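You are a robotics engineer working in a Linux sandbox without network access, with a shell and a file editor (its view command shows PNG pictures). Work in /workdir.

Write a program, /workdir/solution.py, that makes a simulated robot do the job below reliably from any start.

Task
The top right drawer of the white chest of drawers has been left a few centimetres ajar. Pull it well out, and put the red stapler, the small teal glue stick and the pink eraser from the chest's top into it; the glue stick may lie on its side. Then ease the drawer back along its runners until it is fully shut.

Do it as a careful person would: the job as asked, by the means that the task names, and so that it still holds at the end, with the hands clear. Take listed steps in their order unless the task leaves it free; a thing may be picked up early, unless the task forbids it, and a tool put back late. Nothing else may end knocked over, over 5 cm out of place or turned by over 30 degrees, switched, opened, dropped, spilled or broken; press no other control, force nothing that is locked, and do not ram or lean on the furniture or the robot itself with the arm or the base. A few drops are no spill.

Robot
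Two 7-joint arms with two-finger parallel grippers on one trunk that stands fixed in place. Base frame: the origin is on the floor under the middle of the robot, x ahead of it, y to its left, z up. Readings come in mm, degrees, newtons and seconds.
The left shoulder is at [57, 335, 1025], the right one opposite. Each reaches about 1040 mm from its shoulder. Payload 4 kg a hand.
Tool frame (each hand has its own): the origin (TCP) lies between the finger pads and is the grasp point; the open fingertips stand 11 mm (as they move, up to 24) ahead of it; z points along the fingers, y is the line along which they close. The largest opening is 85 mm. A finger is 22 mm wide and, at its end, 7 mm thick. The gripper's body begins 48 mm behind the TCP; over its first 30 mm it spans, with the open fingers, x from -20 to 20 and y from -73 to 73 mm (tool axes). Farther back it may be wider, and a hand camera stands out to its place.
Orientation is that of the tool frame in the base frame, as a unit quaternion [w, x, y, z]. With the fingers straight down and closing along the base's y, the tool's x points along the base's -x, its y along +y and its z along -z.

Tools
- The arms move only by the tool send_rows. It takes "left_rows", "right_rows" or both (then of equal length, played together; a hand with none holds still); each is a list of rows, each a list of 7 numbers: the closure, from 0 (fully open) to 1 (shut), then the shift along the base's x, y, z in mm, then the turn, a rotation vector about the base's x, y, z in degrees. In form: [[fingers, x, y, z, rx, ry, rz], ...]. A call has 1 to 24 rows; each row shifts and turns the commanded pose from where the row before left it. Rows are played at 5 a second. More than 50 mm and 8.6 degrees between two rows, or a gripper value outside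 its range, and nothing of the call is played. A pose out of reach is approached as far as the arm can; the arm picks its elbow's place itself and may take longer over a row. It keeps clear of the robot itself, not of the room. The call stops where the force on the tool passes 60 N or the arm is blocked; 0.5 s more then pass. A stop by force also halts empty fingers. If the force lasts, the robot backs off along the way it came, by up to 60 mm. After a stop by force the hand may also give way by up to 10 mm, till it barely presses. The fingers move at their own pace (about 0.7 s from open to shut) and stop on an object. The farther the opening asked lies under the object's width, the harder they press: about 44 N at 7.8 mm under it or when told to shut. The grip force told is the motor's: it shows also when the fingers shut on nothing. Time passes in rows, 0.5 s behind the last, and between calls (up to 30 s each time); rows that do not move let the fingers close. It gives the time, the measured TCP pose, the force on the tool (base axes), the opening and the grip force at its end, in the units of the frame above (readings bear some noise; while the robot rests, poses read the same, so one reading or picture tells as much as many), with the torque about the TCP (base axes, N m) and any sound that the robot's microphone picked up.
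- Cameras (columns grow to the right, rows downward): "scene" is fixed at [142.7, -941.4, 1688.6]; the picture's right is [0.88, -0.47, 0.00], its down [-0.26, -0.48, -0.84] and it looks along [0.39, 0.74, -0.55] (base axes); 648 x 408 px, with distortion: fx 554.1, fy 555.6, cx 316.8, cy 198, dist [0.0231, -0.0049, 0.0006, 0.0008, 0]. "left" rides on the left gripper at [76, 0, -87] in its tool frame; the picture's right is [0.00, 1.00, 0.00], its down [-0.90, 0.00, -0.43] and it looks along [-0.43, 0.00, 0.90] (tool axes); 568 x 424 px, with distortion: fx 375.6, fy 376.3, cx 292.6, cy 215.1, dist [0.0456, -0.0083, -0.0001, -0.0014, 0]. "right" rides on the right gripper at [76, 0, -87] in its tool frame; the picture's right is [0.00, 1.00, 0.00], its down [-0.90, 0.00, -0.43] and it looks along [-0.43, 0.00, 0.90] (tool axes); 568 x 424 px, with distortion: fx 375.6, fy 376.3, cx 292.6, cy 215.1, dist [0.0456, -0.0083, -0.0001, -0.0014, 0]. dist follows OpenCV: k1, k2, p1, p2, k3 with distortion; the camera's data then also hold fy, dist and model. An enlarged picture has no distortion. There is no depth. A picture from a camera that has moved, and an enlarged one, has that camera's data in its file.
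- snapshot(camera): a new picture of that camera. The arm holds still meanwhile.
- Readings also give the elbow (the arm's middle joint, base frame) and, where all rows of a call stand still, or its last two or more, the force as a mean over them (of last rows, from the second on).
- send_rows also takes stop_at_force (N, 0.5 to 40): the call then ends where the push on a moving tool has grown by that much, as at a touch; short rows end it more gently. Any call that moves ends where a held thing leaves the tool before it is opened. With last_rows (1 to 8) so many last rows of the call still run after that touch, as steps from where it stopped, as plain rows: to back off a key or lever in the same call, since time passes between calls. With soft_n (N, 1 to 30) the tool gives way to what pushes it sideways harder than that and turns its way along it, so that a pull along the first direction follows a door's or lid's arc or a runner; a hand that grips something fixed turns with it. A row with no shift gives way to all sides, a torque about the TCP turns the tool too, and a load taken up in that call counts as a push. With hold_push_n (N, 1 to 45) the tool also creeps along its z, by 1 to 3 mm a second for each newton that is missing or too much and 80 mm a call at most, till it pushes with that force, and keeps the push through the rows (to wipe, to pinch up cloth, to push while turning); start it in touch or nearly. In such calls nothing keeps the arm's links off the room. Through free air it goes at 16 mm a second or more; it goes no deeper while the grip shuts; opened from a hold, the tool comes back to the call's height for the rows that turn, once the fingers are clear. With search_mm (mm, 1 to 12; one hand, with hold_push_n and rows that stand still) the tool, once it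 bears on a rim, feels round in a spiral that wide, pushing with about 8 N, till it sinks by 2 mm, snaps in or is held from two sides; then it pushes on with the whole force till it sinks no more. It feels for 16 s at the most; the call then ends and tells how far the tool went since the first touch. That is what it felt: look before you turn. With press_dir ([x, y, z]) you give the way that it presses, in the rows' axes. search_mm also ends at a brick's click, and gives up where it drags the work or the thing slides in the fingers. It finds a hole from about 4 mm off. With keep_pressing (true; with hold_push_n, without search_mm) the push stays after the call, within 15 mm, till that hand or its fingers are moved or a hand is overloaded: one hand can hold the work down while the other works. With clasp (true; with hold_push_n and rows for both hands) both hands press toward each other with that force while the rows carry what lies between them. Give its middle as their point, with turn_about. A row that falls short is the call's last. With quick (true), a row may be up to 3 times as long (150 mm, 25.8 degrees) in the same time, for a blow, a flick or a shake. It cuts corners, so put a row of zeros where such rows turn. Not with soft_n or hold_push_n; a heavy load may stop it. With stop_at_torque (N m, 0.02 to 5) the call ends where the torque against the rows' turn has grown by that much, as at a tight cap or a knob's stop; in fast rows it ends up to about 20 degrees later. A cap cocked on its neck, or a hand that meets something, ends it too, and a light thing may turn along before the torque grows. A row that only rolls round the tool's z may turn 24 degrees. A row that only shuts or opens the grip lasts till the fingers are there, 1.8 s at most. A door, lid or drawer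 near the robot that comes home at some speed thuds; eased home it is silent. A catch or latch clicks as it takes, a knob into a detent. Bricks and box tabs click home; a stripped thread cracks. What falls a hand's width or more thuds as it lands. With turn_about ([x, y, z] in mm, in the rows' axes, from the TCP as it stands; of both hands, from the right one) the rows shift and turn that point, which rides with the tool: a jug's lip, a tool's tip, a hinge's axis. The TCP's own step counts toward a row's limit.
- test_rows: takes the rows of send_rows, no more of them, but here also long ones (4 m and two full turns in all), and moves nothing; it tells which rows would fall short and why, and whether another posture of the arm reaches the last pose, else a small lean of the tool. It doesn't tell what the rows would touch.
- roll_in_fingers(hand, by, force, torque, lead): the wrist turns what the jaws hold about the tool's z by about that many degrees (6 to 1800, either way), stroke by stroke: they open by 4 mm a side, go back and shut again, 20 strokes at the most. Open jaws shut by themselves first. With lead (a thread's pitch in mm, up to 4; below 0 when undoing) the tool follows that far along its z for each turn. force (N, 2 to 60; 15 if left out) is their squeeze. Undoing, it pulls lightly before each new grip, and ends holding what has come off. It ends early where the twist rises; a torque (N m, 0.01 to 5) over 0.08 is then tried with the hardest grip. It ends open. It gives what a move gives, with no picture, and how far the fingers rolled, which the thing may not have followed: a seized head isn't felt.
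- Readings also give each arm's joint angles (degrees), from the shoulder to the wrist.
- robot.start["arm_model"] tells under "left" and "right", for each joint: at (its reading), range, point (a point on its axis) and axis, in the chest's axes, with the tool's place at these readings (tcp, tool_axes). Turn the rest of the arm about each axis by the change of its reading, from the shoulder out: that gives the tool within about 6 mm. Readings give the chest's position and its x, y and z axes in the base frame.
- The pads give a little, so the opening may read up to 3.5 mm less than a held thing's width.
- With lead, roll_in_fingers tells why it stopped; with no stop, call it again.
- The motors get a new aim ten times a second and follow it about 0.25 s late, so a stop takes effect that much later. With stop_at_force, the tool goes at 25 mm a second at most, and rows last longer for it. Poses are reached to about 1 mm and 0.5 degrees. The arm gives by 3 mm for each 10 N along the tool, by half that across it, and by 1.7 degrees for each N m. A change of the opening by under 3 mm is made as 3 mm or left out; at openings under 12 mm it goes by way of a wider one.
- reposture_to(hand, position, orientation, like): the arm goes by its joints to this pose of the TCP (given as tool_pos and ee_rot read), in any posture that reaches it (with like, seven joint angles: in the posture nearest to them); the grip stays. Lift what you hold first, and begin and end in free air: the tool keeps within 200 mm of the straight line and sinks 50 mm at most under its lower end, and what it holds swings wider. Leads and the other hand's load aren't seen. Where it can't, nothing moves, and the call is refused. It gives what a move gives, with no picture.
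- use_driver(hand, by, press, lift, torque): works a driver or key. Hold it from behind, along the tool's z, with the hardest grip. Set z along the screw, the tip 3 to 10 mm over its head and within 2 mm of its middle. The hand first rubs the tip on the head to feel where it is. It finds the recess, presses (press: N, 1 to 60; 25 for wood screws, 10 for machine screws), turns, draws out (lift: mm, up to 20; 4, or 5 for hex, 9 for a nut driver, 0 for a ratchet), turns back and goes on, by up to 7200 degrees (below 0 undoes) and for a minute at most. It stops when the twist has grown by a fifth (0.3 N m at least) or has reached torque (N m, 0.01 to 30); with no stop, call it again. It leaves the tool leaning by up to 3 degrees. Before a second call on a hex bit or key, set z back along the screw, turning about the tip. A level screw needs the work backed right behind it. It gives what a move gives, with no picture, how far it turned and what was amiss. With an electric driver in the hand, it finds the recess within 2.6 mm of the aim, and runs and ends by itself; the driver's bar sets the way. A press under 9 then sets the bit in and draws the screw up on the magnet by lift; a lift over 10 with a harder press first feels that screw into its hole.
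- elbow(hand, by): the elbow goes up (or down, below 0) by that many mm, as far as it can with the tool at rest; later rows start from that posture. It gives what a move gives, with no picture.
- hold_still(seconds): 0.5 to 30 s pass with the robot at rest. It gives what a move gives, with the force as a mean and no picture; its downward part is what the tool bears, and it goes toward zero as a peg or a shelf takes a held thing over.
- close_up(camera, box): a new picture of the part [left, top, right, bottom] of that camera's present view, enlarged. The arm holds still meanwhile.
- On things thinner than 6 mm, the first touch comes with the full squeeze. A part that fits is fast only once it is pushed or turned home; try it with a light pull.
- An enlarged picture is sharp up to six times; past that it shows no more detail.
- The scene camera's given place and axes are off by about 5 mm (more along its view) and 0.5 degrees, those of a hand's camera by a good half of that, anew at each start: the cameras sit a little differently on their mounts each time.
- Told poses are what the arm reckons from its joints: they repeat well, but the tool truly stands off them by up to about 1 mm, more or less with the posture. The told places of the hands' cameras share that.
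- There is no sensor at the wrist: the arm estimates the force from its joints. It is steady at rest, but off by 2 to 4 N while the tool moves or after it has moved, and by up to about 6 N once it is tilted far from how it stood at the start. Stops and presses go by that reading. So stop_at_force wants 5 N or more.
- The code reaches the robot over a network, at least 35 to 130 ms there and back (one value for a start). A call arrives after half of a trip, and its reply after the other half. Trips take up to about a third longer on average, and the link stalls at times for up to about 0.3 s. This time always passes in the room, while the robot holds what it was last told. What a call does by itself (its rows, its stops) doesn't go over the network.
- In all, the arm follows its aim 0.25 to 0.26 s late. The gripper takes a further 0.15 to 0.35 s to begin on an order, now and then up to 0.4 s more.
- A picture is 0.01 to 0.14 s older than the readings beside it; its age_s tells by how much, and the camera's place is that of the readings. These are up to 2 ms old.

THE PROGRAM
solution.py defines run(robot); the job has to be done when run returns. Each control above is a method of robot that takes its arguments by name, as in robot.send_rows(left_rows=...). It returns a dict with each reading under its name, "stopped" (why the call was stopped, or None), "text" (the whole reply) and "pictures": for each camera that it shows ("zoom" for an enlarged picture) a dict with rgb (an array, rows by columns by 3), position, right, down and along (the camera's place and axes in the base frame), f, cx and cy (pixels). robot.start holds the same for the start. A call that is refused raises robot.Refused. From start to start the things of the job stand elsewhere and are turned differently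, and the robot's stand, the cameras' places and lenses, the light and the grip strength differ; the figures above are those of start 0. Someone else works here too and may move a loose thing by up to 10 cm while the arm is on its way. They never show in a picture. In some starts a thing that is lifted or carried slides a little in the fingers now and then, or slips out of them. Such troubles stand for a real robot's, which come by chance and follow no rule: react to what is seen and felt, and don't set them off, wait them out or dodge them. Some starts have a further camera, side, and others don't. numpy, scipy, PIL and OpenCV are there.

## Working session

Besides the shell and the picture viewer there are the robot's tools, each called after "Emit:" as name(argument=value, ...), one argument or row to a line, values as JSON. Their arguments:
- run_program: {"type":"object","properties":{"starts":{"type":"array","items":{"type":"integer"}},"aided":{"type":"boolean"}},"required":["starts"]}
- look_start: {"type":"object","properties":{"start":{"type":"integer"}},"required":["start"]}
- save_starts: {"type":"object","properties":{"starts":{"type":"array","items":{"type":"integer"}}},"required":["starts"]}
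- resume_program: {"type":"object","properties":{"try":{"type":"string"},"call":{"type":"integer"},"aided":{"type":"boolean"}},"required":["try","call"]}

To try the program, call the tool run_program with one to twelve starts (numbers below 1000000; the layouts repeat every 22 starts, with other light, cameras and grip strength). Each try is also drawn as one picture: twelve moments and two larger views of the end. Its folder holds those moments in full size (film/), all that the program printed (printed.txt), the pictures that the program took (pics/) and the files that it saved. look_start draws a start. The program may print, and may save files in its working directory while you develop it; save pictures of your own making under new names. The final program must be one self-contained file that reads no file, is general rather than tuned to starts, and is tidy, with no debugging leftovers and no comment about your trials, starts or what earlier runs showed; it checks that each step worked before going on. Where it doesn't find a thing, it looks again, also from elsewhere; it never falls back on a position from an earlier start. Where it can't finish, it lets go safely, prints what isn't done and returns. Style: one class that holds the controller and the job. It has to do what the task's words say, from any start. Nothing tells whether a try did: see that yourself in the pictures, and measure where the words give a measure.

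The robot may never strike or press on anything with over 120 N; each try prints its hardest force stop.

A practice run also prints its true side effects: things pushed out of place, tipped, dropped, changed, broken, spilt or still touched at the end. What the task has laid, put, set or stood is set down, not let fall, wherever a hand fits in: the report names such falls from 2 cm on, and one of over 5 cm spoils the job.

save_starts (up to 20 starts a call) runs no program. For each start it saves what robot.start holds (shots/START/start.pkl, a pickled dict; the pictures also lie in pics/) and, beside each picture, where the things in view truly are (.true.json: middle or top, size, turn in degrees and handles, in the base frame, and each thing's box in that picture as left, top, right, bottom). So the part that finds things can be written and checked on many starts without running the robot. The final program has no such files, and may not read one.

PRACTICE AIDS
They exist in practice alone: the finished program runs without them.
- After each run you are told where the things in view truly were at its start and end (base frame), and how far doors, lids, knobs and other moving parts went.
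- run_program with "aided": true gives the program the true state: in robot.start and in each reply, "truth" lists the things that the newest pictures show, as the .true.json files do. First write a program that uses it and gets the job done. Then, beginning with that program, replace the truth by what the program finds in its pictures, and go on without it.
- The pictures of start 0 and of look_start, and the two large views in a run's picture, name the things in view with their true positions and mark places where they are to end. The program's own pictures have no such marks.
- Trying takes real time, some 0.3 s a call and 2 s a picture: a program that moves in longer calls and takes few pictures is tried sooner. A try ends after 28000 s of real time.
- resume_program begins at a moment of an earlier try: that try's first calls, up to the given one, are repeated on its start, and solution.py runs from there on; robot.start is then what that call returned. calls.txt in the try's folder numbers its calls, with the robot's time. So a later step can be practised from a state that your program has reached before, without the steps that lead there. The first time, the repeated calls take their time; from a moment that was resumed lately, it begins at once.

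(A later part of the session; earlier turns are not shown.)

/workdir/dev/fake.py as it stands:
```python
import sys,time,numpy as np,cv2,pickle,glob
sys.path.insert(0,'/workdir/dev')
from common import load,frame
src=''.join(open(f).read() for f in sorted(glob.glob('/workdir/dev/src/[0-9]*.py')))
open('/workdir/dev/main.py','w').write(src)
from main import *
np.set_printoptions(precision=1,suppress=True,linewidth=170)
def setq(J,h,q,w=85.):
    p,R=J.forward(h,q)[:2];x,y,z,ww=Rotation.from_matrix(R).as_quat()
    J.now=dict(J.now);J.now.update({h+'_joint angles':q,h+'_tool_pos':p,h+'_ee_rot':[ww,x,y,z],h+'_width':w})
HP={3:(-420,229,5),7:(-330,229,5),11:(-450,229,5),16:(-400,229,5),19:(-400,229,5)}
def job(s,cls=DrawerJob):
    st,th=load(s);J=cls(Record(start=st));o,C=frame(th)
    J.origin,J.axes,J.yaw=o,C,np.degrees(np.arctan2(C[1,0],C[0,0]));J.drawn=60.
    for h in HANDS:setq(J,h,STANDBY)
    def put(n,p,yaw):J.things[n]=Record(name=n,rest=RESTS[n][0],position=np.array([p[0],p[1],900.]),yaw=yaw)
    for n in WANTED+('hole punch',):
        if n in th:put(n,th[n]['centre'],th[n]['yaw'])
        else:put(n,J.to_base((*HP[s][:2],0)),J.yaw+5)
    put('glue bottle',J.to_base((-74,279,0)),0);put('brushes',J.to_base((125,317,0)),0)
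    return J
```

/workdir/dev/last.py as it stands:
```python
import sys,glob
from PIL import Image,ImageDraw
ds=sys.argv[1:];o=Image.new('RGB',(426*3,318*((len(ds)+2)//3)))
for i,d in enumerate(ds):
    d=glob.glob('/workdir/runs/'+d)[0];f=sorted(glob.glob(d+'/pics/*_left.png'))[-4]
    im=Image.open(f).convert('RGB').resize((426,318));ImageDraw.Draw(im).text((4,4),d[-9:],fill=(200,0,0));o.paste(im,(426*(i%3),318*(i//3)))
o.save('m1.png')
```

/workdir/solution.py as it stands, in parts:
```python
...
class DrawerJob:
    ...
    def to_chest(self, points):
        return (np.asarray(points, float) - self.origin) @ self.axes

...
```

Emit:
run_program(
  starts=[40001,51313,62625,73937,85249,96561,107873,119185,130497,141809,153121],
)

```text
start 40001: the program ran to its end; ended at 327 s after 160 calls; force stops 0; side effects: none; picture: runs/027_start40001/film.png
truly, at the start (base frame, mm): top right craft chest drawer middle [736.0, 108.0, 768.0], slid to 60.0 (shut 0.0, open 343.0); glue stick middle [452.0, 351.0, 948.0], turned -120.0 degrees; stapler middle [827.0, -65.0, 916.0], turned 152.0 degrees; eraser middle [707.0, 311.0, 906.0], turned -85.0 degrees; hole punch lever middle [562.0, 413.0, 958.0], turned to -0.0 degrees (shut 0.0, open 16.0); hole punch middle [569.0, 421.0, 919.0], turned -40.0 degrees; glue bottle middle [792.0, 269.0, 987.0], turned -37.0 degrees
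truly, at the end (base frame, mm): top right craft chest drawer middle [779.0, 151.0, 768.0], slid to 0.0 (shut 0.0, open 343.0); glue stick middle [735.0, 274.0, 779.0], turned -135.0 degrees; stapler middle [891.0, 123.0, 746.0], turned 150.0 degrees; eraser middle [724.0, 152.0, 736.0], turned -150.0 degrees; hole punch lever middle [562.0, 413.0, 958.0], turned to -0.0 degrees (shut 0.0, open 16.0)
truly, parts that move: top right craft chest drawer slides from 0 (shut) to 343 (open) mm: 60 at the start, 0 to 302.2 on the way, 0 at the end; hole punch lever turns from 0 (shut) to 16 (open) degrees: -0 at the start, -0 to -0 on the way, -0 at the end; stapler arm turns from 0 (shut) to 9 (open) degrees: -0 at the start, -0 to -0 on the way, -0 at the end; second right craft chest drawer slides from 0 (shut) to 343 (open) mm: 0 at the start, 0 to 0 on the way, 0 at the end; top left craft chest drawer slides from 0 (shut) to 343 (open) mm: 0 at the start, 0 to 0 on the way, 0 at the end; second left craft chest drawer slides from 0 (shut) to 343 (open) mm: 0 at the start, 0 to 0 on the way, 0 at the end
The stapler is in the drawer.
The glue stick is in the drawer.
The eraser is in the drawer.
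The drawer is shut.

start 51313: the program ran to its end; ended at 318 s after 159 calls; force stops 0; side effects: none; picture: runs/027_start51313/film.png
truly, at the start (base frame, mm): top right craft chest drawer middle [807.0, 109.0, 768.0], slid to 60.0 (shut 0.0, open 343.0); glue stick middle [452.0, 410.0, 948.0], turned -170.0 degrees; top right craft chest drawer inside top [848.0, 150.0, 730.0], turned -45.0 degrees; stapler middle [718.0, 154.0, 916.0], turned 119.0 degrees; eraser middle [691.0, 353.0, 906.0], turned -101.0 degrees; hole punch lever middle [547.0, 499.0, 958.0], turned to -0.0 degrees (shut 0.0, open 16.0); hole punch middle [553.0, 507.0, 919.0], turned -40.0 degrees; stapler arm middle [718.0, 156.0, 941.0], turned to -0.0 degrees (shut 0.0, open 9.0)
truly, at the end (base frame, mm): top right craft chest drawer middle [849.0, 151.0, 768.0], slid to 0.0 (shut 0.0, open 343.0); glue stick middle [740.0, 210.0, 779.0], turned -170.0 degrees; stapler middle [833.0, 245.0, 746.0], turned 135.0 degrees; eraser middle [913.0, 100.0, 736.0], turned -120.0 degrees; hole punch lever middle [547.0, 499.0, 958.0], turned to -0.0 degrees (shut 0.0, open 16.0)
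truly, parts that move: top right craft chest drawer slides from 0 (shut) to 343 (open) mm: 60 at the start, -0 to 301.5 on the way, 0 at the end; hole punch lever turns from 0 (shut) to 16 (open) degrees: -0 at the start, -0 to -0 on the way, -0 at the end; stapler arm turns from 0 (shut) to 9 (open) degrees: -0 at the start, -0 to -0 on the way, -0 at the end; second right craft chest drawer slides from 0 (shut) to 343 (open) mm: 0 at the start, 0 to 0 on the way, 0 at the end; top left craft chest drawer slides from 0 (shut) to 343 (open) mm: 0 at the start, 0 to 0 on the way, 0 at the end; second left craft chest drawer slides from 0 (shut) to 343 (open) mm: 0 at the start, 0 to 0 on the way, 0 at the end
The stapler is in the drawer.
The glue stick is in the drawer.
The eraser is in the drawer.
The drawer is shut.

start 62625: the program ran to its end; ended at 405 s after 210 calls; force stops 0; side effects: none; picture: runs/027_start62625/film.png
truly, at the start (base frame, mm): top right craft chest drawer middle [807.0, 109.0, 768.0], slid to 60.0 (shut 0.0, open 343.0); glue stick middle [867.0, 113.0, 948.0], turned 37.0 degrees; top right craft chest drawer inside top [848.0, 150.0, 730.0], turned -45.0 degrees; stapler middle [929.0, 40.0, 916.0], turned -153.0 degrees; eraser middle [711.0, 191.0, 906.0], turned 76.0 degrees
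truly, at the end (base frame, mm): top right craft chest drawer middle [849.0, 151.0, 768.0], slid to -0.0 (shut 0.0, open 343.0); glue stick middle [863.0, 218.0, 779.0], turned 24.0 degrees; stapler middle [964.0, 150.0, 746.0], turned 165.0 degrees; eraser middle [801.0, 213.0, 736.0], turned 75.0 degrees
truly, parts that move: top right craft chest drawer slides from 0 (shut) to 343 (open) mm: 60 at the start, -0 to 303.8 on the way, -0 at the end; hole punch lever turns from 0 (shut) to 16 (open) degrees: -0 at the start, -0 to -0 on the way, -0 at the end; stapler arm turns from 0 (shut) to 9 (open) degrees: -0 at the start, -0 to -0 on the way, -0 at the end; second right craft chest drawer slides from 0 (shut) to 343 (open) mm: 0 at the start, 0 to 0 on the way, 0 at the end; top left craft chest drawer slides from 0 (shut) to 343 (open) mm: 0 at the start, 0 to 0 on the way, 0 at the end
The stapler has slipped out of the fingers.
The glue stick has slipped out of the fingers.
The stapler is in the drawer.
The glue stick is in the drawer.
The eraser is in the drawer.
The drawer is shut.

start 73937: the program ran to its end; ended at 499 s after 236 calls; force stops 0; side effects: none; picture: runs/027_start73937/film.png
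truly, at the start (base frame, mm): top right craft chest drawer middle [807.0, 38.0, 768.0], slid to 60.0 (shut 0.0, open 343.0); glue stick middle [947.0, 344.0, 948.0], turned 101.0 degrees; stapler middle [968.0, -36.0, 916.0], turned -150.0 degrees; eraser middle [673.0, 139.0, 906.0], turned -14.0 degrees
truly, at the end (base frame, mm): top right craft chest drawer middle [849.0, 80.0, 768.0], slid to 0.0 (shut 0.0, open 343.0); glue stick middle [892.0, 121.0, 779.0], turned 72.0 degrees; stapler middle [975.0, 36.0, 746.0], turned -165.0 degrees; eraser middle [834.0, 177.0, 736.0], turned -31.0 degrees
truly, parts that move: top right craft chest drawer slides from 0 (shut) to 343 (open) mm: 60 at the start, 0 to 305.5 on the way, 0 at the end; hole punch lever turns from 0 (shut) to 16 (open) degrees: -0 at the start, -0 to -0 on the way, -0 at the end; stapler arm turns from 0 (shut) to 9 (open) degrees: -0 at the start, -0 to -0 on the way, -0 at the end; second right craft chest drawer slides from 0 (shut) to 343 (open) mm: 0 at the start, 0 to 0 on the way, 0 at the end; top left craft chest drawer slides from 0 (shut) to 343 (open) mm: 0 at the start, 0 to 0 on the way, 0 at the end
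The stapler has slipped out of the fingers.
The stapler has slipped out of the fingers.
The eraser has slipped out of the fingers.
The stapler is in the drawer.
The glue stick is in the drawer.
The eraser is in the drawer.
The drawer is shut.

start 85249: the program ran to its end; ended at 321 s after 159 calls; force stops 0; side effects: none; picture: runs/027_start85249/film.png
truly, at the start (base frame, mm): top right craft chest drawer middle [736.0, 109.0, 768.0], slid to 60.0 (shut 0.0, open 343.0); glue stick middle [474.0, 348.0, 948.0], turned 141.0 degrees; stapler middle [658.0, 362.0, 916.0], turned -29.0 degrees; eraser middle [611.0, 122.0, 906.0], turned 126.0 degrees
truly, at the end (base frame, mm): top right craft chest drawer middle [779.0, 151.0, 768.0], slid to 0.0 (shut 0.0, open 343.0); glue stick middle [846.0, 160.0, 779.0], turned 125.0 degrees; stapler middle [761.0, 246.0, 746.0], turned -30.0 degrees; eraser middle [837.0, 38.0, 736.0], turned 120.0 degrees; hole punch lever middle [429.0, 546.0, 958.0], turned to -0.0 degrees (shut 0.0, open 16.0)
truly, parts that move: top right craft chest drawer slides from 0 (shut) to 343 (open) mm: 60 at the start, 0 to 300 on the way, 0 at the end; hole punch lever turns from 0 (shut) to 16 (open) degrees: -0 at the start, -0 to -0 on the way, -0 at the end; second right craft chest drawer slides from 0 (shut) to 343 (open) mm: 0 at the start, 0 to 0 on the way, 0 at the end; stapler arm turns from 0 (shut) to 9 (open) degrees: -0 at the start, -0 to -0 on the way, -0 at the end; top left craft chest drawer slides from 0 (shut) to 343 (open) mm: 0 at the start, 0 to 0 on the way, 0 at the end; second left craft chest drawer slides from 0 (shut) to 343 (open) mm: 0 at the start, 0 to 0 on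 the way, 0 at the end
The stapler is in the drawer.
The glue stick is in the drawer.
The eraser is in the drawer.
The drawer is shut.

start 96561: the program ran to its end; ended at 319 s after 159 calls; force stops 0; side effects: none; picture: runs/027_start96561/film.png
truly, at the start (base frame, mm): top right craft chest drawer middle [842.0, 144.0, 768.0], slid to 60.0 (shut 0.0, open 343.0); glue stick middle [735.0, 456.0, 948.0], turned -174.0 degrees; top right craft chest drawer inside top [884.0, 185.0, 730.0], turned -45.0 degrees; stapler middle [923.0, 24.0, 916.0], turned 146.0 degrees; eraser middle [803.0, 356.0, 906.0], turned 67.0 degrees
truly, at the end (base frame, mm): top right craft chest drawer middle [885.0, 186.0, 768.0], slid to 0.0 (shut 0.0, open 343.0); glue stick middle [841.0, 311.0, 779.0], turned 171.0 degrees; stapler middle [995.0, 172.0, 746.0], turned 149.0 degrees; eraser middle [831.0, 188.0, 736.0], turned 30.0 degrees; hole punch lever middle [541.0, 575.0, 958.0], turned to -0.0 degrees (shut 0.0, open 16.0)
truly, parts that move: top right craft chest drawer slides from 0 (shut) to 343 (open) mm: 60 at the start, -0 to 303.3 on the way, 0 at the end; hole punch lever turns from 0 (shut) to 16 (open) degrees: -0 at the start, -0 to -0 on the way, -0 at the end; stapler arm turns from 0 (shut) to 9 (open) degrees: -0 at the start, -0 to -0 on the way, -0 at the end; second right craft chest drawer slides from 0 (shut) to 343 (open) mm: 0 at the start, 0 to 0 on the way, 0 at the end; top left craft chest drawer slides from 0 (shut) to 343 (open) mm: 0 at the start, 0 to 0 on the way, 0 at the end; second left craft chest drawer slides from 0 (shut) to 343 (open) mm: 0 at the start, 0 to 0 on the way, 0 at the end
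The stapler is in the drawer.
The glue stick is in the drawer.
The eraser is in the drawer.
The drawer is shut.

start 107873: the program ran to its end; ended at 317 s after 158 calls; force stops 0; side effects: none; picture: runs/027_start107873/film.png
truly, at the start (base frame, mm): top right craft chest drawer middle [701.0, 285.0, 768.0], slid to 60.0 (shut 0.0, open 343.0); glue stick middle [617.0, 471.0, 948.0], turned -4.0 degrees; stapler middle [821.0, 373.0, 916.0], turned -148.0 degrees; eraser middle [700.0, 499.0, 906.0], turned -93.0 degrees; hole punch lever middle [369.0, 748.0, 958.0], turned to -0.0 degrees (shut 0.0, open 16.0); glue bottle middle [757.0, 445.0, 987.0], turned -37.0 degrees
truly, at the end (base frame, mm): top right craft chest drawer middle [743.0, 328.0, 768.0], slid to 0.0 (shut 0.0, open 343.0); glue stick middle [704.0, 454.0, 779.0], turned -1.0 degrees; stapler middle [833.0, 356.0, 746.0], turned 163.0 degrees; eraser middle [842.0, 168.0, 736.0], turned 40.0 degrees
truly, parts that move: top right craft chest drawer slides from 0 (shut) to 343 (open) mm: 60 at the start, -0 to 304.6 on the way, 0 at the end; hole punch lever turns from 0 (shut) to 16 (open) degrees: -0 at the start, -0 to -0 on the way, -0 at the end; stapler arm turns from 0 (shut) to 9 (open) degrees: -0 at the start, -0 to -0 on the way, -0 at the end; second right craft chest drawer slides from 0 (shut) to 343 (open) mm: 0 at the start, 0 to 0 on the way, 0 at the end; top left craft chest drawer slides from 0 (shut) to 343 (open) mm: 0 at the start, 0 to 0 on the way, 0 at the end
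The eraser has slipped out of the fingers.
The stapler is in the drawer.
The glue stick is in the drawer.
Not done: the eraser fell into the drawer and could not be taken up again.
The drawer is shut.

start 119185: the program ran to its end; ended at 325 s after 158 calls; force stops 0; side effects: none; picture: runs/027_start119185/film.png
truly, at the start (base frame, mm): top right craft chest drawer middle [772.0, 73.0, 768.0], slid to 60.0 (shut 0.0, open 343.0); glue stick middle [383.0, 337.0, 948.0], turned -133.0 degrees; top right craft chest drawer inside top [813.0, 115.0, 730.0], turned -45.0 degrees; stapler middle [784.0, 77.0, 916.0], turned -146.0 degrees; eraser middle [694.0, 211.0, 906.0], turned -58.0 degrees; hole punch lever middle [468.0, 507.0, 958.0], turned to -0.0 degrees (shut 0.0, open 16.0)
truly, at the end (base frame, mm): top right craft chest drawer middle [814.0, 116.0, 768.0], slid to 0.0 (shut 0.0, open 343.0); hole punch lever middle [468.0, 507.0, 958.0], turned to -0.0 degrees (shut 0.0, open 16.0)
truly, parts that move: top right craft chest drawer slides from 0 (shut) to 343 (open) mm: 60 at the start, -0 to 300.3 on the way, 0 at the end; hole punch lever turns from 0 (shut) to 16 (open) degrees: -0 at the start, -0 to -0 on the way, -0 at the end; stapler arm turns from 0 (shut) to 9 (open) degrees: -0 at the start, -0 to -0 on the way, -0 at the end; second right craft chest drawer slides from 0 (shut) to 343 (open) mm: 0 at the start, 0 to 0 on the way, 0 at the end; top left craft chest drawer slides from 0 (shut) to 343 (open) mm: 0 at the start, 0 to 0 on the way, 0 at the end; second left craft chest drawer slides from 0 (shut) to 343 (open) mm: 0 at the start, 0 to 0 on the way, 0 at the end
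The stapler is in the drawer.
The glue stick is in the drawer.
The eraser is in the drawer.
The drawer is shut.

start 130497: the program ran to its end; ended at 323 s after 160 calls; force stops 0; side effects: none; picture: runs/027_start130497/film.png
truly, at the start (base frame, mm): top right craft chest drawer middle [807.0, 38.0, 768.0], slid to 60.0 (shut 0.0, open 343.0); glue stick middle [591.0, 204.0, 948.0], turned -40.0 degrees; top right craft chest drawer inside top [849.0, 79.0, 730.0], turned -45.0 degrees; stapler middle [921.0, -31.0, 916.0], turned 158.0 degrees; eraser middle [814.0, 124.0, 906.0], turned 1.0 degrees; hole punch lever middle [558.0, 418.0, 958.0], turned to -0.0 degrees (shut 0.0, open 16.0); hole punch middle [564.0, 426.0, 919.0], turned -40.0 degrees
truly, at the end (base frame, mm): top right craft chest drawer middle [849.0, 80.0, 768.0], slid to 0.0 (shut 0.0, open 343.0); glue stick middle [805.0, 204.0, 779.0], turned -55.0 degrees; stapler middle [956.0, 68.0, 746.0], turned 150.0 degrees; eraser middle [796.0, 82.0, 736.0], turned -60.0 degrees; hole punch lever middle [558.0, 418.0, 958.0], turned to -0.0 degrees (shut 0.0, open 16.0)
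truly, parts that move: top right craft chest drawer slides from 0 (shut) to 343 (open) mm: 60 at the start, -0 to 301.7 on the way, 0 at the end; hole punch lever turns from 0 (shut) to 16 (open) degrees: -0 at the start, -0 to -0 on the way, -0 at the end; stapler arm turns from 0 (shut) to 9 (open) degrees: -0 at the start, -0 to -0 on the way, -0 at the end; second right craft chest drawer slides from 0 (shut) to 343 (open) mm: 0 at the start, 0 to 0 on the way, 0 at the end; top left craft chest drawer slides from 0 (shut) to 343 (open) mm: 0 at the start, 0 to 0 on the way, 0 at the end
The stapler is in the drawer.
The glue stick is in the drawer.
The eraser is in the drawer.
The drawer is shut.

start 141809: the program ran to its end; ended at 380 s after 183 calls; force stops 0; side effects: none; picture: runs/027_start141809/film.png
truly, at the start (base frame, mm): top right craft chest drawer middle [772.0, 73.0, 768.0], slid to 60.0 (shut 0.0, open 343.0); glue stick middle [610.0, 301.0, 948.0], turned 64.0 degrees; top right craft chest drawer inside top [813.0, 115.0, 730.0], turned -45.0 degrees; stapler middle [872.0, 350.0, 916.0], turned -16.0 degrees; eraser middle [583.0, 202.0, 906.0], turned -58.0 degrees
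truly, at the end (base frame, mm): top right craft chest drawer middle [814.0, 116.0, 768.0], slid to 0.0 (shut 0.0, open 343.0); glue stick middle [771.0, 240.0, 779.0], turned 48.0 degrees; stapler middle [867.0, 160.0, 746.0], turned -30.0 degrees; eraser middle [843.0, 34.0, 736.0], turned -60.0 degrees
truly, parts that move: top right craft chest drawer slides from 0 (shut) to 343 (open) mm: 60 at the start, -0 to 303.7 on the way, 0 at the end; hole punch lever turns from 0 (shut) to 16 (open) degrees: -0 at the start, -0 to -0 on the way, -0 at the end; second right craft chest drawer slides from 0 (shut) to 343 (open) mm: 0 at the start, 0 to 0 on the way, 0 at the end; stapler arm turns from 0 (shut) to 9 (open) degrees: -0 at the start, -0 to -0 on the way, -0 at the end; top left craft chest drawer slides from 0 (shut) to 343 (open) mm: 0 at the start, 0 to 0 on the way, 0 at the end; second left craft chest drawer slides from 0 (shut) to 343 (open) mm: 0 at the start, 0 to 0 on the way, 0 at the end
The eraser was not gripped; looking again.
The stapler is in the drawer.
The glue stick is in the drawer.
The eraser is in the drawer.
The drawer is shut.

start 153121: the program ran to its end; ended at 360 s after 160 calls; force stops 0; side effects: none; picture: runs/027_start153121/film.png
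truly, at the start (base frame, mm): top right craft chest drawer middle [547.0, -244.0, 768.0], slid to 60.0 (shut 0.0, open 343.0); glue stick middle [761.0, -83.0, 948.0], turned -58.0 degrees; stapler middle [629.0, -413.0, 916.0], turned 98.0 degrees; eraser middle [479.0, -376.0, 906.0], turned -84.0 degrees; hole punch lever middle [640.0, -25.0, 958.0], turned to -0.0 degrees (shut 0.0, open 16.0); hole punch middle [650.0, -24.0, 919.0], turned -85.0 degrees; glue bottle middle [700.0, -170.0, 987.0], turned -82.0 degrees; stapler arm middle [629.0, -412.0, 941.0], turned to -0.0 degrees (shut 0.0, open 9.0); art brush middle [745.0, -389.0, 1026.0], turned -72.0 degrees; art brush middle [755.0, -383.0, 1026.0], turned -40.0 degrees; art brush middle [753.0, -355.0, 1024.0], turned 5.0 degrees; art brush middle [760.0, -366.0, 1026.0], turned 8.0 degrees; tall glass middle [738.0, -369.0, 975.0], turned -90.0 degrees; top left craft chest drawer middle [607.0, 244.0, 768.0], slid to 0.0 (shut 0.0, open 343.0)
truly, at the end (base frame, mm): top right craft chest drawer middle [607.0, -244.0, 768.0], slid to -0.0 (shut 0.0, open 343.0); glue stick middle [620.0, -325.0, 779.0], turned -87.0 degrees; stapler middle [627.0, -177.0, 746.0], turned -60.0 degrees; eraser middle [555.0, -286.0, 736.0], turned -105.0 degrees; art brush middle [745.0, -389.0, 1026.0], turned -72.0 degrees; art brush middle [755.0, -383.0, 1026.0], turned -40.0 degrees; art brush middle [753.0, -355.0, 1024.0], turned 5.0 degrees
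truly, parts that move: top right craft chest drawer slides from 0 (shut) to 343 (open) mm: 60 at the start, -0 to 245.5 on the way, -0 at the end; hole punch lever turns from 0 (shut) to 16 (open) degrees: -0 at the start, -0 to -0 on the way, -0 at the end; stapler arm turns from 0 (shut) to 9 (open) degrees: -0 at the start, -0 to -0 on the way, -0 at the end; top left craft chest drawer slides from 0 (shut) to 343 (open) mm: 0 at the start, 0 to 0 on the way, 0 at the end; second right craft chest drawer slides from 0 (shut) to 343 (open) mm: 0 at the start, 0 to 0 on the way, 0 at the end
The stapler is in the drawer.
The glue stick is in the drawer.
The eraser is in the drawer.
The drawer is shut.
```

```bash
cd /workdir/dev && cp ../solution.py v_final2.py && python - <<'E'
from fake import *
J=job(7);print(J.to_chest([842,168,736])-[0,304.6,0],40-J.yaw)
E
python last.py 027_start107873 027_start119185 027_start141809; awk '{printf "%s:%s:%s ", $1,$2,substr($4,1,4)}' ../runs/027_start141809/calls.txt | cut -d' ' -f95-145
```

```text
[ 182.4 -161.   736. ] 85.0
95:207.1:snap 96:209.3:repo 97:209.3:snap 98:212.3:repo 99:213.1:send 100:215.8:repo 101:215.9:snap 102:218.0:repo 103:218.1:snap 104:220.4:repo 105:224.8:send 106:227.8:repo 107:229.6:send 108:229.6:snap 109:235.1:send 110:235.2:snap 111:237.0:send 112:238.8:send 113:241.8:repo 114:243.0:send 115:244.9:repo 116:245.0:snap 117:247.0:repo 118:247.1:snap 119:249.1:repo 120:249.1:snap 121:252.3:repo 122:253.1:send 123:255.8:repo 124:255.9:snap 125:258.0:repo 126:258.0:snap 127:260.4:repo 128:264.9:send 129:267.8:repo 130:269.6:send 131:269.7:snap 132:275.1:send 133:275.2:snap 134:276.9:send 135:277.8:send 136:279.0:send 137:282.6:send 138:284.6:send 139:288.8:send 140:289.6:send 141:290.7:send 142:292.3:send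 143:295.3:send 144:298.6:repo 145:300.0:send
```

View /workdir/dev/m1.png

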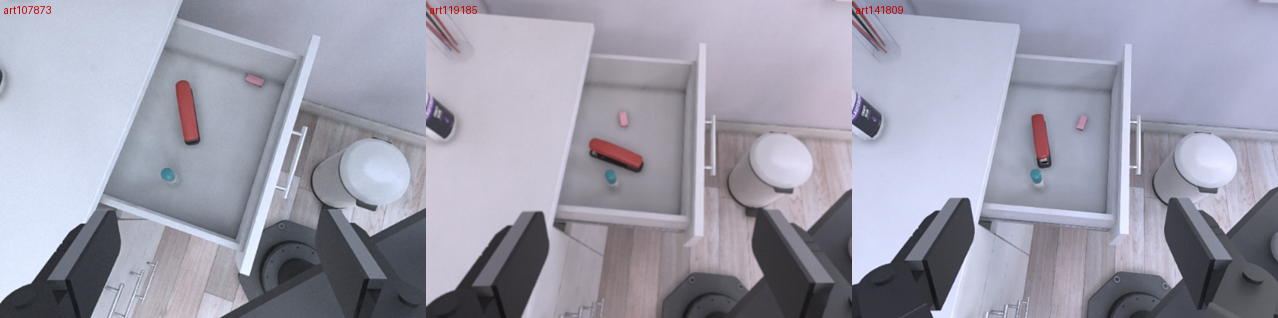

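```bash
cd /workdir && md5sum solution.py dev/v_final2.py && wc -l solution.py && grep -n "open(\|truth\|pickle\|imwrite\|np.save\|np.load" solution.py; ls dev dev/src; python3 -c "import ast;ast.parse(open('/workdir/solution.py').read());print('ok')"
```

```text
6f11db42db848be6df1e295f48472b82  solution.py
6f11db42db848be6df1e295f48472b82  dev/v_final2.py
1198 solution.py
dev:
a1.py
a2.py
a3.py
a4.py
a5.py
a6.py
a7.py
a8.py
a9.py
b1.py
b2.py
boot.txt
build.sh
c1.py
calib.pkl
common.py
edge.py
explib.py
fake.py
kin.py
last.py
m1.png
m2.png
main.py
mk.sh
mkslip.sh
mont.py
o1.txt
o2.txt
r_fill.txt
r_shut.txt
r_slip.txt
src
summ.py
t1.py
t2.py
t3.py
t4.py
tail_aided.py
tail_boot.py
tail_log.py
tail_probe.py
tail_x.py
v0.py
v1.py
v2.py
v3.py
v4.py
v5.py
v6.py
v7.py
v8.py
v_final1.py
v_final2.py
w1.py
w2.py

dev/src:
1head.py
2arm.py
3plan.py
4see.py
5things.py
6job.py
ok
```

```bash
cd /workdir && sed -n 1,420p solution.py
```

```text
"""Open the top right drawer, put the stapler, glue stick and eraser into it, and ease it shut.

Lengths are in mm, angles in degrees. A pose is a pair (position, rotation matrix) in the base
frame. The chest's frame has its origin on the floor under the middle of the shut drawer's handle,
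u to the right, v into the chest and z up.
"""
import contextlib
import itertools
from collections import Counter
from types import SimpleNamespace as Record

import cv2
import numpy as np
from scipy.optimize import least_squares, minimize
from scipy.spatial.transform import Rotation

HANDS = ("left", "right")
WANTED = ("stapler", "glue stick", "eraser")
UP = np.array([0.0, 0.0, 1.0])
OPEN = 85.0
STANDBY = np.array([-12.0, -22.0, 0.0, 92.0, 0.0, 50.0, 0.0])
# High postures with the elbow up, swung inward and swung outward.
HOVERS = np.array([[0, 6, 0, 70, 0, 68, 0], [55, 17, 80, 70, -30, 72, 20], [-55, 17, -80, 70, 30, 72, -20]], float)
CAMERA_PLACE = np.array([76.7, 0.0, -87.4])
CAMERA_AXES = np.array([[0, 1, 0], [-0.9023, 0, -0.4311], [-0.4311, 0, 0.9023]])

# The chest, in its own frame.
TOP, FLOOR, BAR = 900.0, 730.0, 786.5
LEFT, RIGHT, FRONT, BACK = -745.5, 255.5, 26.0, 475.0
FACE, PANEL, INSIDE = 38.0, 243.0, 199.5
WELL_OUT = 305


def turn(axis, angle):
    """The rotation matrix for an angle about the x, y or z axis."""
    return Rotation.from_euler(axis, angle, degrees=True).as_matrix()


def aim(tilt, heading):
    """The tool leaning by tilt from straight down toward heading, its camera on that side."""
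    return turn("z", heading) @ turn("y", -tilt) @ np.diag([1.0, -1.0, -1.0])


def block(x0, x1, y0, y1, z0, z1):
    """The corners of a box."""
    return np.array(list(itertools.product((x0, x1), (y0, y1), (z0, z1))), float)


def drum(radius, z0, z1, top_radius=None):
    """Points on the two rims of an upright cylinder or cone."""
    ring = np.linspace(0, 2 * np.pi, 16, endpoint=False)
    return np.array([[r * np.cos(a), r * np.sin(a), z] for a in ring
                     for r, z in ((radius, z0), (top_radius or radius, z1))])


def cover():
    """The outline of the stapler's red cover; its hinge is at +x."""
    sections = (-66, 11, 47, 59), (-42, 17, 47, 62), (-22, 17, 45, 63), (56, 17, 33, 46), (69, 13, 29, 43)
    return np.array([[x, side * y, z] for x, half, low, high in sections for side in (1, -1)
                     for y, z in ((half, low), (half, high - 5), (half - 7, high))], float)


def rest(paint, boxes, grips=(), circular=False, fill=0.5, odds=1.0):
    """One way in which a thing can rest, in a frame on the surface under its middle.

    paint: the outline of its coloured part; boxes: the room that it takes; grips: (place along x,
    height, width, heading of the tool); circular: its turn about the vertical does not matter;
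    fill: half of the share of the outline that has the colour; odds: how usual this way is.
    """
    return Record(paint=paint, boxes=boxes, grips=grips, circular=circular, fill=fill, odds=odds)


COLOURS = {"stapler": "red", "glue stick": "teal", "eraser": "pink",
           "hole punch": "dark", "glue bottle": "purple", "brushes": "thin red"}
RESTS = {
    "stapler": [
        rest(cover(), [(-75, 10, -19, 19, 0, 64), (0, 75, -19, 19, 0, 57)],
             [(s * x, 46 - 0.12 * s * x, 35.5, 90 + 90 * s) for x in (0, 15, 30, 45) for s in (1, -1)]),
    ] + [
        rest((cover() - [0, 0, 30]) @ turn("x", 90 * s).T + [0, 0, 19], [(-75, 75, -32, 32, 0, 38)],
             [(45, 20, 50, 180), (45, 20, 50, 0)], odds=0.85) for s in (1, -1)
    ],
    "glue stick": [
        rest(drum(11.5, 61, 96), [(-12.5, 12.5, -12.5, 12.5, 0, 97)], [(0, 74, 25, 0)], circular=True),
        rest(drum(11.5, -17.5, 17.5) @ turn("y", 90).T + [0, 0, 12.5], [(-79, 79, -12.5, 12.5, 0, 25)],
             [(0, 12, 25, 0), (0, 12, 25, 180)], odds=0.9),
    ],
    "eraser": [
        rest(block(-22.5, 22.5, -10, 10, 2, 12), [(-22.5, 22.5, -10, 10, 0, 12)],
             [(0, 6, 20, 0), (0, 6, 20, 180), (0, 6, 45, 90), (0, 6, 45, 270)]),
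    ] + [
        rest(block(-x, x, -6, 6, 2, z), [(-x, x, -6, 6, 0, z)], [(0, z - 15, 12, 0), (0, z - 15, 12, 180)], odds=0.93)
        for x, z in ((22.5, 20), (10, 45))
    ],
    "hole punch": [rest(np.r_[block(-57, 57, -51, 51, 0, 12), block(-54, 54, -44, 40, 12, 39),
                              block(-54, 54, -44, -44, 12, 72)], [(-60, 60, -56, 56, 0, 80)])],
    "glue bottle": [rest(np.r_[drum(14, 135, 144), drum(2, 144, 172)],
                         [(-35, 35, -35, 35, 0, 135), (-18, 18, -18, 18, 0, 178)], circular=True)],
    "brushes": [rest(np.concatenate([block(x - 3, x + 3, y - 3, y + 3, z, z) for x, y, z in
                                     ((-8, -2, 30), (12, 8, 30), (-18, 26, 173), (29, 11, 173))]),
                     [(-42, 42, -42, 42, 0, 155), (-53, 63, -46, 70, 130, 245)], fill=0.22)],
}


class DrawerJob:
    """Finds the chest and the things on it, plans the arms' paths and does the job."""

    def __init__(self, robot):
        self.robot = robot
        self.now = robot.start
        self.closure = {hand: 0.0 for hand in HANDS}
        self.arms = {hand: self.read_arm(hand) for hand in HANDS}
        self.mounts = {camera: np.zeros(6) for camera in ("scene", "side", *HANDS)}
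        self.origin, self.yaw, self.axes = np.zeros(3), 0.0, np.eye(3)
        self.drawn, self.shut = 0.0, False
        self.things = {}
        self.laid = set()
        self.tried = Counter()

    def to_base(self, points):
        return np.asarray(points, float) @ self.axes.T + self.origin

    def to_chest(self, points):
        return (np.asarray(points, float) - self.origin) @ self.axes

    # ---- The arms ----

    def read_arm(self, hand):
        model, start = self.robot.start["arm_model"][hand], self.robot.start
        axes, trunk = np.array(start["chest axes"]), np.array(start["chest position"])
        points = np.array(model["point"]) @ axes + trunk
        pivots = np.array(model["axis"]) @ axes
        limits = np.array(model["range"], float)
        limits[3, 0] = 12.0  # An arm that is almost straight follows its rows badly.
        return Record(at=np.array(model["at"]), limits=limits, points=points, shoulder=points[1],
                      pivots=pivots / np.linalg.norm(pivots, axis=1)[:, None],
                      tcp=np.array(model["tcp"]) @ axes + trunk,
                      tool=(np.array(model["tool_axes"]) @ axes).T)

    def forward(self, hand, joints):
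        """The tool's position and rotation, and each joint's point and axis."""
        arm, rotation, shift = self.arms[hand], np.eye(3), np.zeros(3)
        points, pivots = [], []
        for point, pivot, angle in zip(arm.points, arm.pivots, np.radians(joints - arm.at)):
            points.append(rotation @ point + shift)
            pivots.append(rotation @ pivot)
            rotation = rotation @ cv2.Rodrigues(pivot * angle)[0]
            shift = points[-1] - rotation @ point
        return rotation @ arm.tcp + shift, rotation @ arm.tool, np.array(points), np.array(pivots)

    def joints(self, hand):
        return np.array(self.now[hand + "_joint angles"], float)

    def pose(self, hand):
        w, x, y, z = self.now[hand + "_ee_rot"]
        return np.array(self.now[hand + "_tool_pos"], float), Rotation.from_quat([x, y, z, w]).as_matrix()

    @staticmethod
    def steps(start, end, shift_limit, turn_limit):
        """Splits a straight move into equal steps: their number, shift and rotation vector."""
        shift = end[0] - start[0]
        swing = Rotation.from_matrix(end[1] @ start[1].T).as_rotvec(degrees=True)
        count = int(max(np.linalg.norm(shift) / shift_limit, np.linalg.norm(swing) / turn_limit)) + 1
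        return count, shift / count, swing / count

    def send(self, hand, rows, **options):
        """Plays rows of shift and turn with the present closure; tells whether all were played."""
        rows = [[self.closure[hand], *map(float, row)] for row in rows]
        for first in range(0, len(rows), 24):
            self.now = self.robot.send_rows(**{hand + "_rows": rows[first:first + 24]}, **options)
            if self.now["stopped"]:
                return False
        return True

    def move(self, hand, path, pace=40.0, slack=8.0, **options):
        """Moves straight from pose to pose; tells whether the tool arrived."""
        for goal in path:
            count, shift, swing = self.steps(self.pose(hand), goal, pace, min(8.0, pace / 4))
            if not self.send(hand, [[*shift, *swing]] * count, **options):
                return False
            if np.linalg.norm(self.pose(hand)[0] - goal[0]) > slack:
                return False
        return True

    def set_opening(self, hand, opening):
        """Drives the fingers to an opening and gives the one that they reach."""
        self.closure[hand] = float(np.clip(1 - opening / OPEN, 0, 1))
        self.send(hand, [np.zeros(6)])
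        return self.now[hand + "_width"]

    def reposture(self, hand, joints):
        """Takes the arm by its joints to one of its postures high above the furniture."""
        position, rotation = self.forward(hand, joints)[:2]
        x, y, z, w = Rotation.from_matrix(rotation).as_quat().tolist()
        self.now = self.robot.reposture_to(hand=hand, position=position.tolist(), orientation=[w, x, y, z],
                                           like=joints.tolist())

    def facing(self, hand, posture, point):
        """A high posture, swung about the shoulder toward a point."""
        arm = self.arms[hand]
        x, y, _ = point - arm.shoulder
        swing = np.clip(np.degrees(np.arctan2(y, x)), -65, 65) * np.sign(arm.pivots[0, 2])
        return posture + swing * np.eye(7)[0]

    def hover(self, hand, posture, pose):
        """A high posture made to face a pose, with the wrist already turned for it."""
        joints = self.facing(hand, posture, pose[0] - 150 * pose[1][:, 2])
        _, rotation, _, pivots = self.forward(hand, joints)
        left = rotation.T @ pose[1]
        spin = np.degrees(np.arctan2(left[1, 0] - left[0, 1], left[0, 0] + left[1, 1]))
        joints[6] = np.clip(joints[6] + spin * np.sign(pivots[6] @ rotation[:, 2]), -150, 150)
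        return joints

    def descend(self, hand, route, opening):
        """Goes from standby down a planned route; tells whether the tool arrived."""
        self.set_opening(hand, opening)
        with contextlib.suppress(self.robot.Refused):
            self.reposture(hand, route.first)
            return self.move(hand, route.path)
        return False

    def withdraw(self, hand):
        """Takes the empty hand up and back to standby."""
        for _ in range(3):
            if self.pose(hand)[0][2] < 1220:
                opening = self.now[hand + "_width"]
                self.move(hand, self.route_up(hand, self.joints(hand), opening, self.solids(hand, self.drawn)).path)
        if self.pose(hand)[0][2] < 1220:
            raise RuntimeError(f"the {hand} arm cannot withdraw")
        self.reposture(hand, STANDBY)

    # ---- Room for the arms ----

    @staticmethod
    def solid(box, origin, yaw, weight=1.0):
        """An upright box, or a cylinder if its foot is square. Gaps to it count weight times their size."""
        low, high = np.array(box[0::2], float), np.array(box[1::2], float)
        half = (high - low) / 2
        radius = half[0] if half[0] == half[1] else 0.0
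        return [*(origin + turn("z", yaw) @ (low + half)), half[0] - radius, half[1] - radius, half[2],
                radius, np.radians(yaw), weight]

    def thing_solids(self, thing, weight):
        return [self.solid(box, thing.position, thing.yaw, weight) for box in thing.rest.boxes]

    def robot_solids(self):
        """The robot's stand: its plate and head, its pole and the arms' feet."""
        boxes = (-90, 160, -460, 460, 700, 740), (-110, 55, -95, 95, 1450, 1650)
        posts = (-92, -28, -32, 32, 740, 1500), (8, 112, 278, 382, 740, 1080), (8, 112, -382, -278, 740, 1080)
        return [self.solid(box, np.zeros(3), 0) for box in boxes + posts]

    def solids(self, hand, drawn, without=None):
        """All that this arm must keep clear of, with the drawer drawn out that far."""
        face = FACE - drawn
        boxes = [((LEFT, RIGHT, FRONT - 2, BACK, TOP - 22, TOP), 8), ((LEFT, RIGHT, FACE, BACK, 0, 870), 2),
                 ((LEFT, RIGHT, -8, FACE, 0, 620), 1), ((-580, -400, -8, FACE, 775, 798), 1),
                 ((-2000, LEFT - 40, 0, BACK, 0, 1200), 1), ((-2000, 700, 490, 700, 0, 2500), 0.8),
                 ((470, 700, -2000, 700, 0, 2500), 0.6),
                 ((-PANEL, PANEL, face, face + 18, 693, 877), 3),
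                 ((-INSIDE, INSIDE, face + 18, face + 30, 715, 850), 1.5),
                 ((-INSIDE, INSIDE, face + 18, FACE + 50, 715, FLOOR), 8)]
        for u in (1, -1):
            boxes += [((205.5 * u - 6, 205.5 * u + 6, face + 18, FACE + 50, 715, 850), 1.5),
                      ((64 * u - 5, 64 * u + 5, -drawn - 6, face, BAR - 6, BAR + 6), 2)]
        rows = [self.solid(box, self.origin, self.yaw, weight) for box, weight in boxes] + self.robot_solids()
        for name, thing in self.things.items():
            if name != without and (thing.position[2] == TOP or drawn == self.drawn):
                rows += self.thing_solids(thing, 1.0)
        for x, y, z, radius in self.body(HANDS[hand == "left"])[::2]:
            size = max(radius, 30) + 15
            rows.append([x, y, z, 0, 0, size, size, 0, 0.7])
        return rows

    @staticmethod
    def fingertip(opening):
        """How far the fingertips stand ahead of the TCP."""
        return 24 - 13 * (opening / OPEN) ** 2.6

    def hand_spheres(self, opening):
        """The hand and the wrist as spheres (x, y, z, radius) in the tool frame."""
        y, tip = opening / 2, self.fingertip(opening)
        quarter = [(7, y + 3.5, tip - 3.5, 3.5), (6.5, y + 4.5, tip - 14, 4.5), (5, y + 6, tip - 25, 6),
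                   (5, y + 7, tip - 36, 7), (10, y + 6, tip - 54, 10), (10, y / 2 + 6, -54, 11)]
        half = [(0, y + 21, tip - 53, 13), (0, y / 2 + 40, tip - 73, 14), (0, 55, -66 - opening / 4, 14),
                (0, 25, -85, 23), (58, 24, -153, 25)]
        middle = [(0, 0, -66, 22), (-38, 0, -104, 24), (83, 0, -100, 25), (55, 0, -112, 20)]
        middle += [(0, 0, z, 42) for z in (-122, -155, -190, -225)] + [(0, 0, -265, 47), (0, 0, -309, 54)]
        return np.array([(a * x, b * y, z, r) for x, y, z, r in quarter for a in (1, -1) for b in (1, -1)]
                        + [(x, b * y, z, r) for x, y, z, r in half for b in (1, -1)] + middle, float)

    @staticmethod
    def load_spheres(grasp):
        """The held thing as spheres in the tool frame, a little above its own underside."""
        spheres = []
        for box in grasp.thing.rest.boxes:
            low, high = np.array(box[0::2], float) + [0, 0, 4], np.array(box[1::2], float)
            radius = min(14.0, (high - low).min() / 2)
            spans = [np.linspace(a + radius, b - radius, int(np.ceil((b - a - 2 * radius) / 24)) + 1)
                     for a, b in zip(low, high)]
            spheres += [[*((np.array(centre) - grasp.spot) @ aim(grasp.tilt, grasp.axis)), radius]
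                        for centre in itertools.product(*spans)]
        return np.array(spheres)

    @staticmethod
    def carried(spheres, positions, rotations):
        """Spheres of the tool frame in the base frame, for each of many poses."""
        centres = spheres[:, :3] @ np.swapaxes(rotations, 1, 2) + positions[:, None]
        return np.dstack([centres, np.tile(spheres[:, 3], (len(centres), 1))])

    @staticmethod
    def arm_spheres(points):
        """The forearm and the upper arm's far half, from the joints' points."""
        shoulder, elbow, wrist = points[1], points[3], points[5]
        centres = [elbow + (wrist - elbow) * part for part in (0, 0.2, 0.4, 0.6, 0.8)]
        centres += [elbow + (shoulder - elbow) * part for part in (0.2, 0.4)]
        return np.c_[centres, np.full(len(centres), 60.0)]

    def body(self, hand):
        """The whole arm as it stands now, as spheres."""
        position, rotation = self.pose(hand)
        spheres = self.carried(self.hand_spheres(self.now[hand + "_width"]), position[None], rotation[None])
        return np.r_[spheres[0], self.arm_spheres(self.forward(hand, self.joints(hand))[2])]

    @staticmethod
    def clearance(spheres, solids):
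        """The least weighted gap between each set of spheres and the solids."""
        x, y, z, radius = np.moveaxis(spheres, -1, 0)
        low, high = (f(spheres[..., :3].reshape(-1, 3), axis=0) for f in (np.min, np.max))
        least = np.full(x.shape, 99.0)
        for cx, cy, cz, hx, hy, hz, rounding, yaw, weight in solids:
            reach = np.array([np.hypot(hx, hy) + rounding] * 2 + [hz]) + 120
            if np.any(low - reach > (cx, cy, cz)) or np.any(high + reach < (cx, cy, cz)):
                continue
            c, s = np.cos(yaw), np.sin(yaw)
            along, across = abs(c * (x - cx) + s * (y - cy)) - hx, abs(c * (y - cy) - s * (x - cx)) - hy
            side = np.hypot(np.maximum(along, 0), np.maximum(across, 0)) - rounding
            gap = np.hypot(np.maximum(side, 0), np.maximum(abs(z - cz) - hz, 0)) - radius
            least = np.minimum(least, gap * weight)
        return least.min(axis=-1)

    @staticmethod
    def risk(margin):
        """The cost of a margin: nothing from 30 on, and forbidding near 0."""
        return np.where(margin < 3, np.inf, np.maximum(30 - margin, 0) ** 2 / 60)

    def follow(self, hand, joints, path, spheres, solids):
        """Predicts the arm's way along a path: the joints at its end, and its least margin."""
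        position, rotation, points, pivots = self.forward(hand, joints)
        start, limits, margin, trace = (position, rotation), self.arms[hand].limits, 99.0, []
        for goal in path:
            count, shift, swing = self.steps(start, goal, 20.0, 5.0)
            for step in range(1, count + 1):
                target = start[0] + shift * step, cv2.Rodrigues(np.radians(swing * step))[0] @ start[1]
                for _ in range(2):
                    error = np.r_[target[0] - position, 300 * cv2.Rodrigues(target[1] @ rotation.T)[0][:, 0]]
                    slope = np.c_[np.cross(pivots, position - points), 300 * pivots]
                    joints = joints + np.degrees(slope @ np.linalg.solve(slope.T @ slope + 200 * np.eye(6), error))
                    position, rotation, points, pivots = self.forward(hand, joints)
                margin = min(margin, 3 * np.minimum(joints - limits[:, 0], limits[:, 1] - joints).min() - 6)
                if margin < -5 or np.linalg.norm(target[0] - position) > 6:
                    return joints, -99.0
                trace.append((position, rotation, self.arm_spheres(points)))
            start = goal
        positions, rotations, arms = map(np.array, zip(*trace))
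        spheres = np.concatenate([self.carried(spheres, positions, rotations), arms], axis=1)
        return joints, min(margin, self.clearance(spheres, solids).min())

    def wrist_distance(self, hand, positions, rotations):
        return np.linalg.norm(positions - 309.4 * rotations[..., 2] - self.arms[hand].shoulder, axis=-1)

    def raised(self, hand, pose, lift):
        """A pose shifted by lift, and drawn toward the shoulder where it would be out of reach."""
        position = pose[0] + lift
        inward = (self.arms[hand].shoulder - position) * [1, 1, 0]
        for _ in range(20):
            if self.wrist_distance(hand, position, pose[1]) > 700:
                position = position + 10 * inward / np.linalg.norm(inward)
        return position, pose[1]

    def route(self, hand, joints, low, goal, opening, solids):
        """The best of a few ways from these joints to a goal: straight, or over a point above the low end."""
        spheres, best = self.hand_spheres(opening), None
        for lift in (None, (0, 0, 70), (0, 0, 160), (0, 0, 260), (110, 0, 200), (-110, 0, 160)):
            path = [self.raised(hand, low, np.array(lift)), goal] if lift else [goal]
            last, margin = self.follow(hand, joints, path, spheres, solids)
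            if best is None or margin > best.margin + 1:
                best = Record(margin=margin, path=path, first=joints, last=last)
            if margin >= 30:
                break
        return best

    def route_down(self, hand, posture, goal, opening, solids):
        return self.route(hand, self.hover(hand, posture, goal), goal, goal, opening, solids)

    def route_up(self, hand, joints, opening, solids):
        low = self.forward(hand, joints)[:2]
        high = self.forward(hand, self.hover(hand, HOVERS[0], low))[:2]
        return self.route(hand, joints, low, high, opening, solids)

    def strain(self, hand, positions, rotations):
        """The cost of tool poses for this arm: far or near reach, sideways lean, a turned wrist."""
        distance = self.wrist_distance(hand, positions, rotations)
        outward = (positions - self.arms[hand].shoulder) * [1, 1, 0]
        outward /= np.linalg.norm(outward, axis=1)[:, None]
        sideways = np.cross(UP, outward)
        lean = np.sum(rotations[..., 2] * sideways, axis=1) ** 2
        lean += 4 * np.minimum(np.sum(rotations[..., 2] * outward, axis=1), 0) ** 2
        cost = (np.maximum(distance - 670, 0) / 30) ** 2 + (np.maximum(380 - distance, 0) / 50) ** 2
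        cost += 3 * lean + 0.25 * (1 + np.sum(rotations[..., 1] * sideways, axis=1)) ** 3
        return np.where((distance > 722) | (distance < 270), np.inf, cost)

    def rank(self, hand, poses, spheres, solids):
        """The cost of standing at each of many poses."""
        positions, rotations = map(np.array, zip(*poses))
        cost = self.strain(hand, positions, rotations)
        near = np.isfinite(cost)
        if near.any():
            cost[near] += self.risk(self.clearance(self.carried(spheres, positions[near], rotations[near]), solids))
        return cost
```

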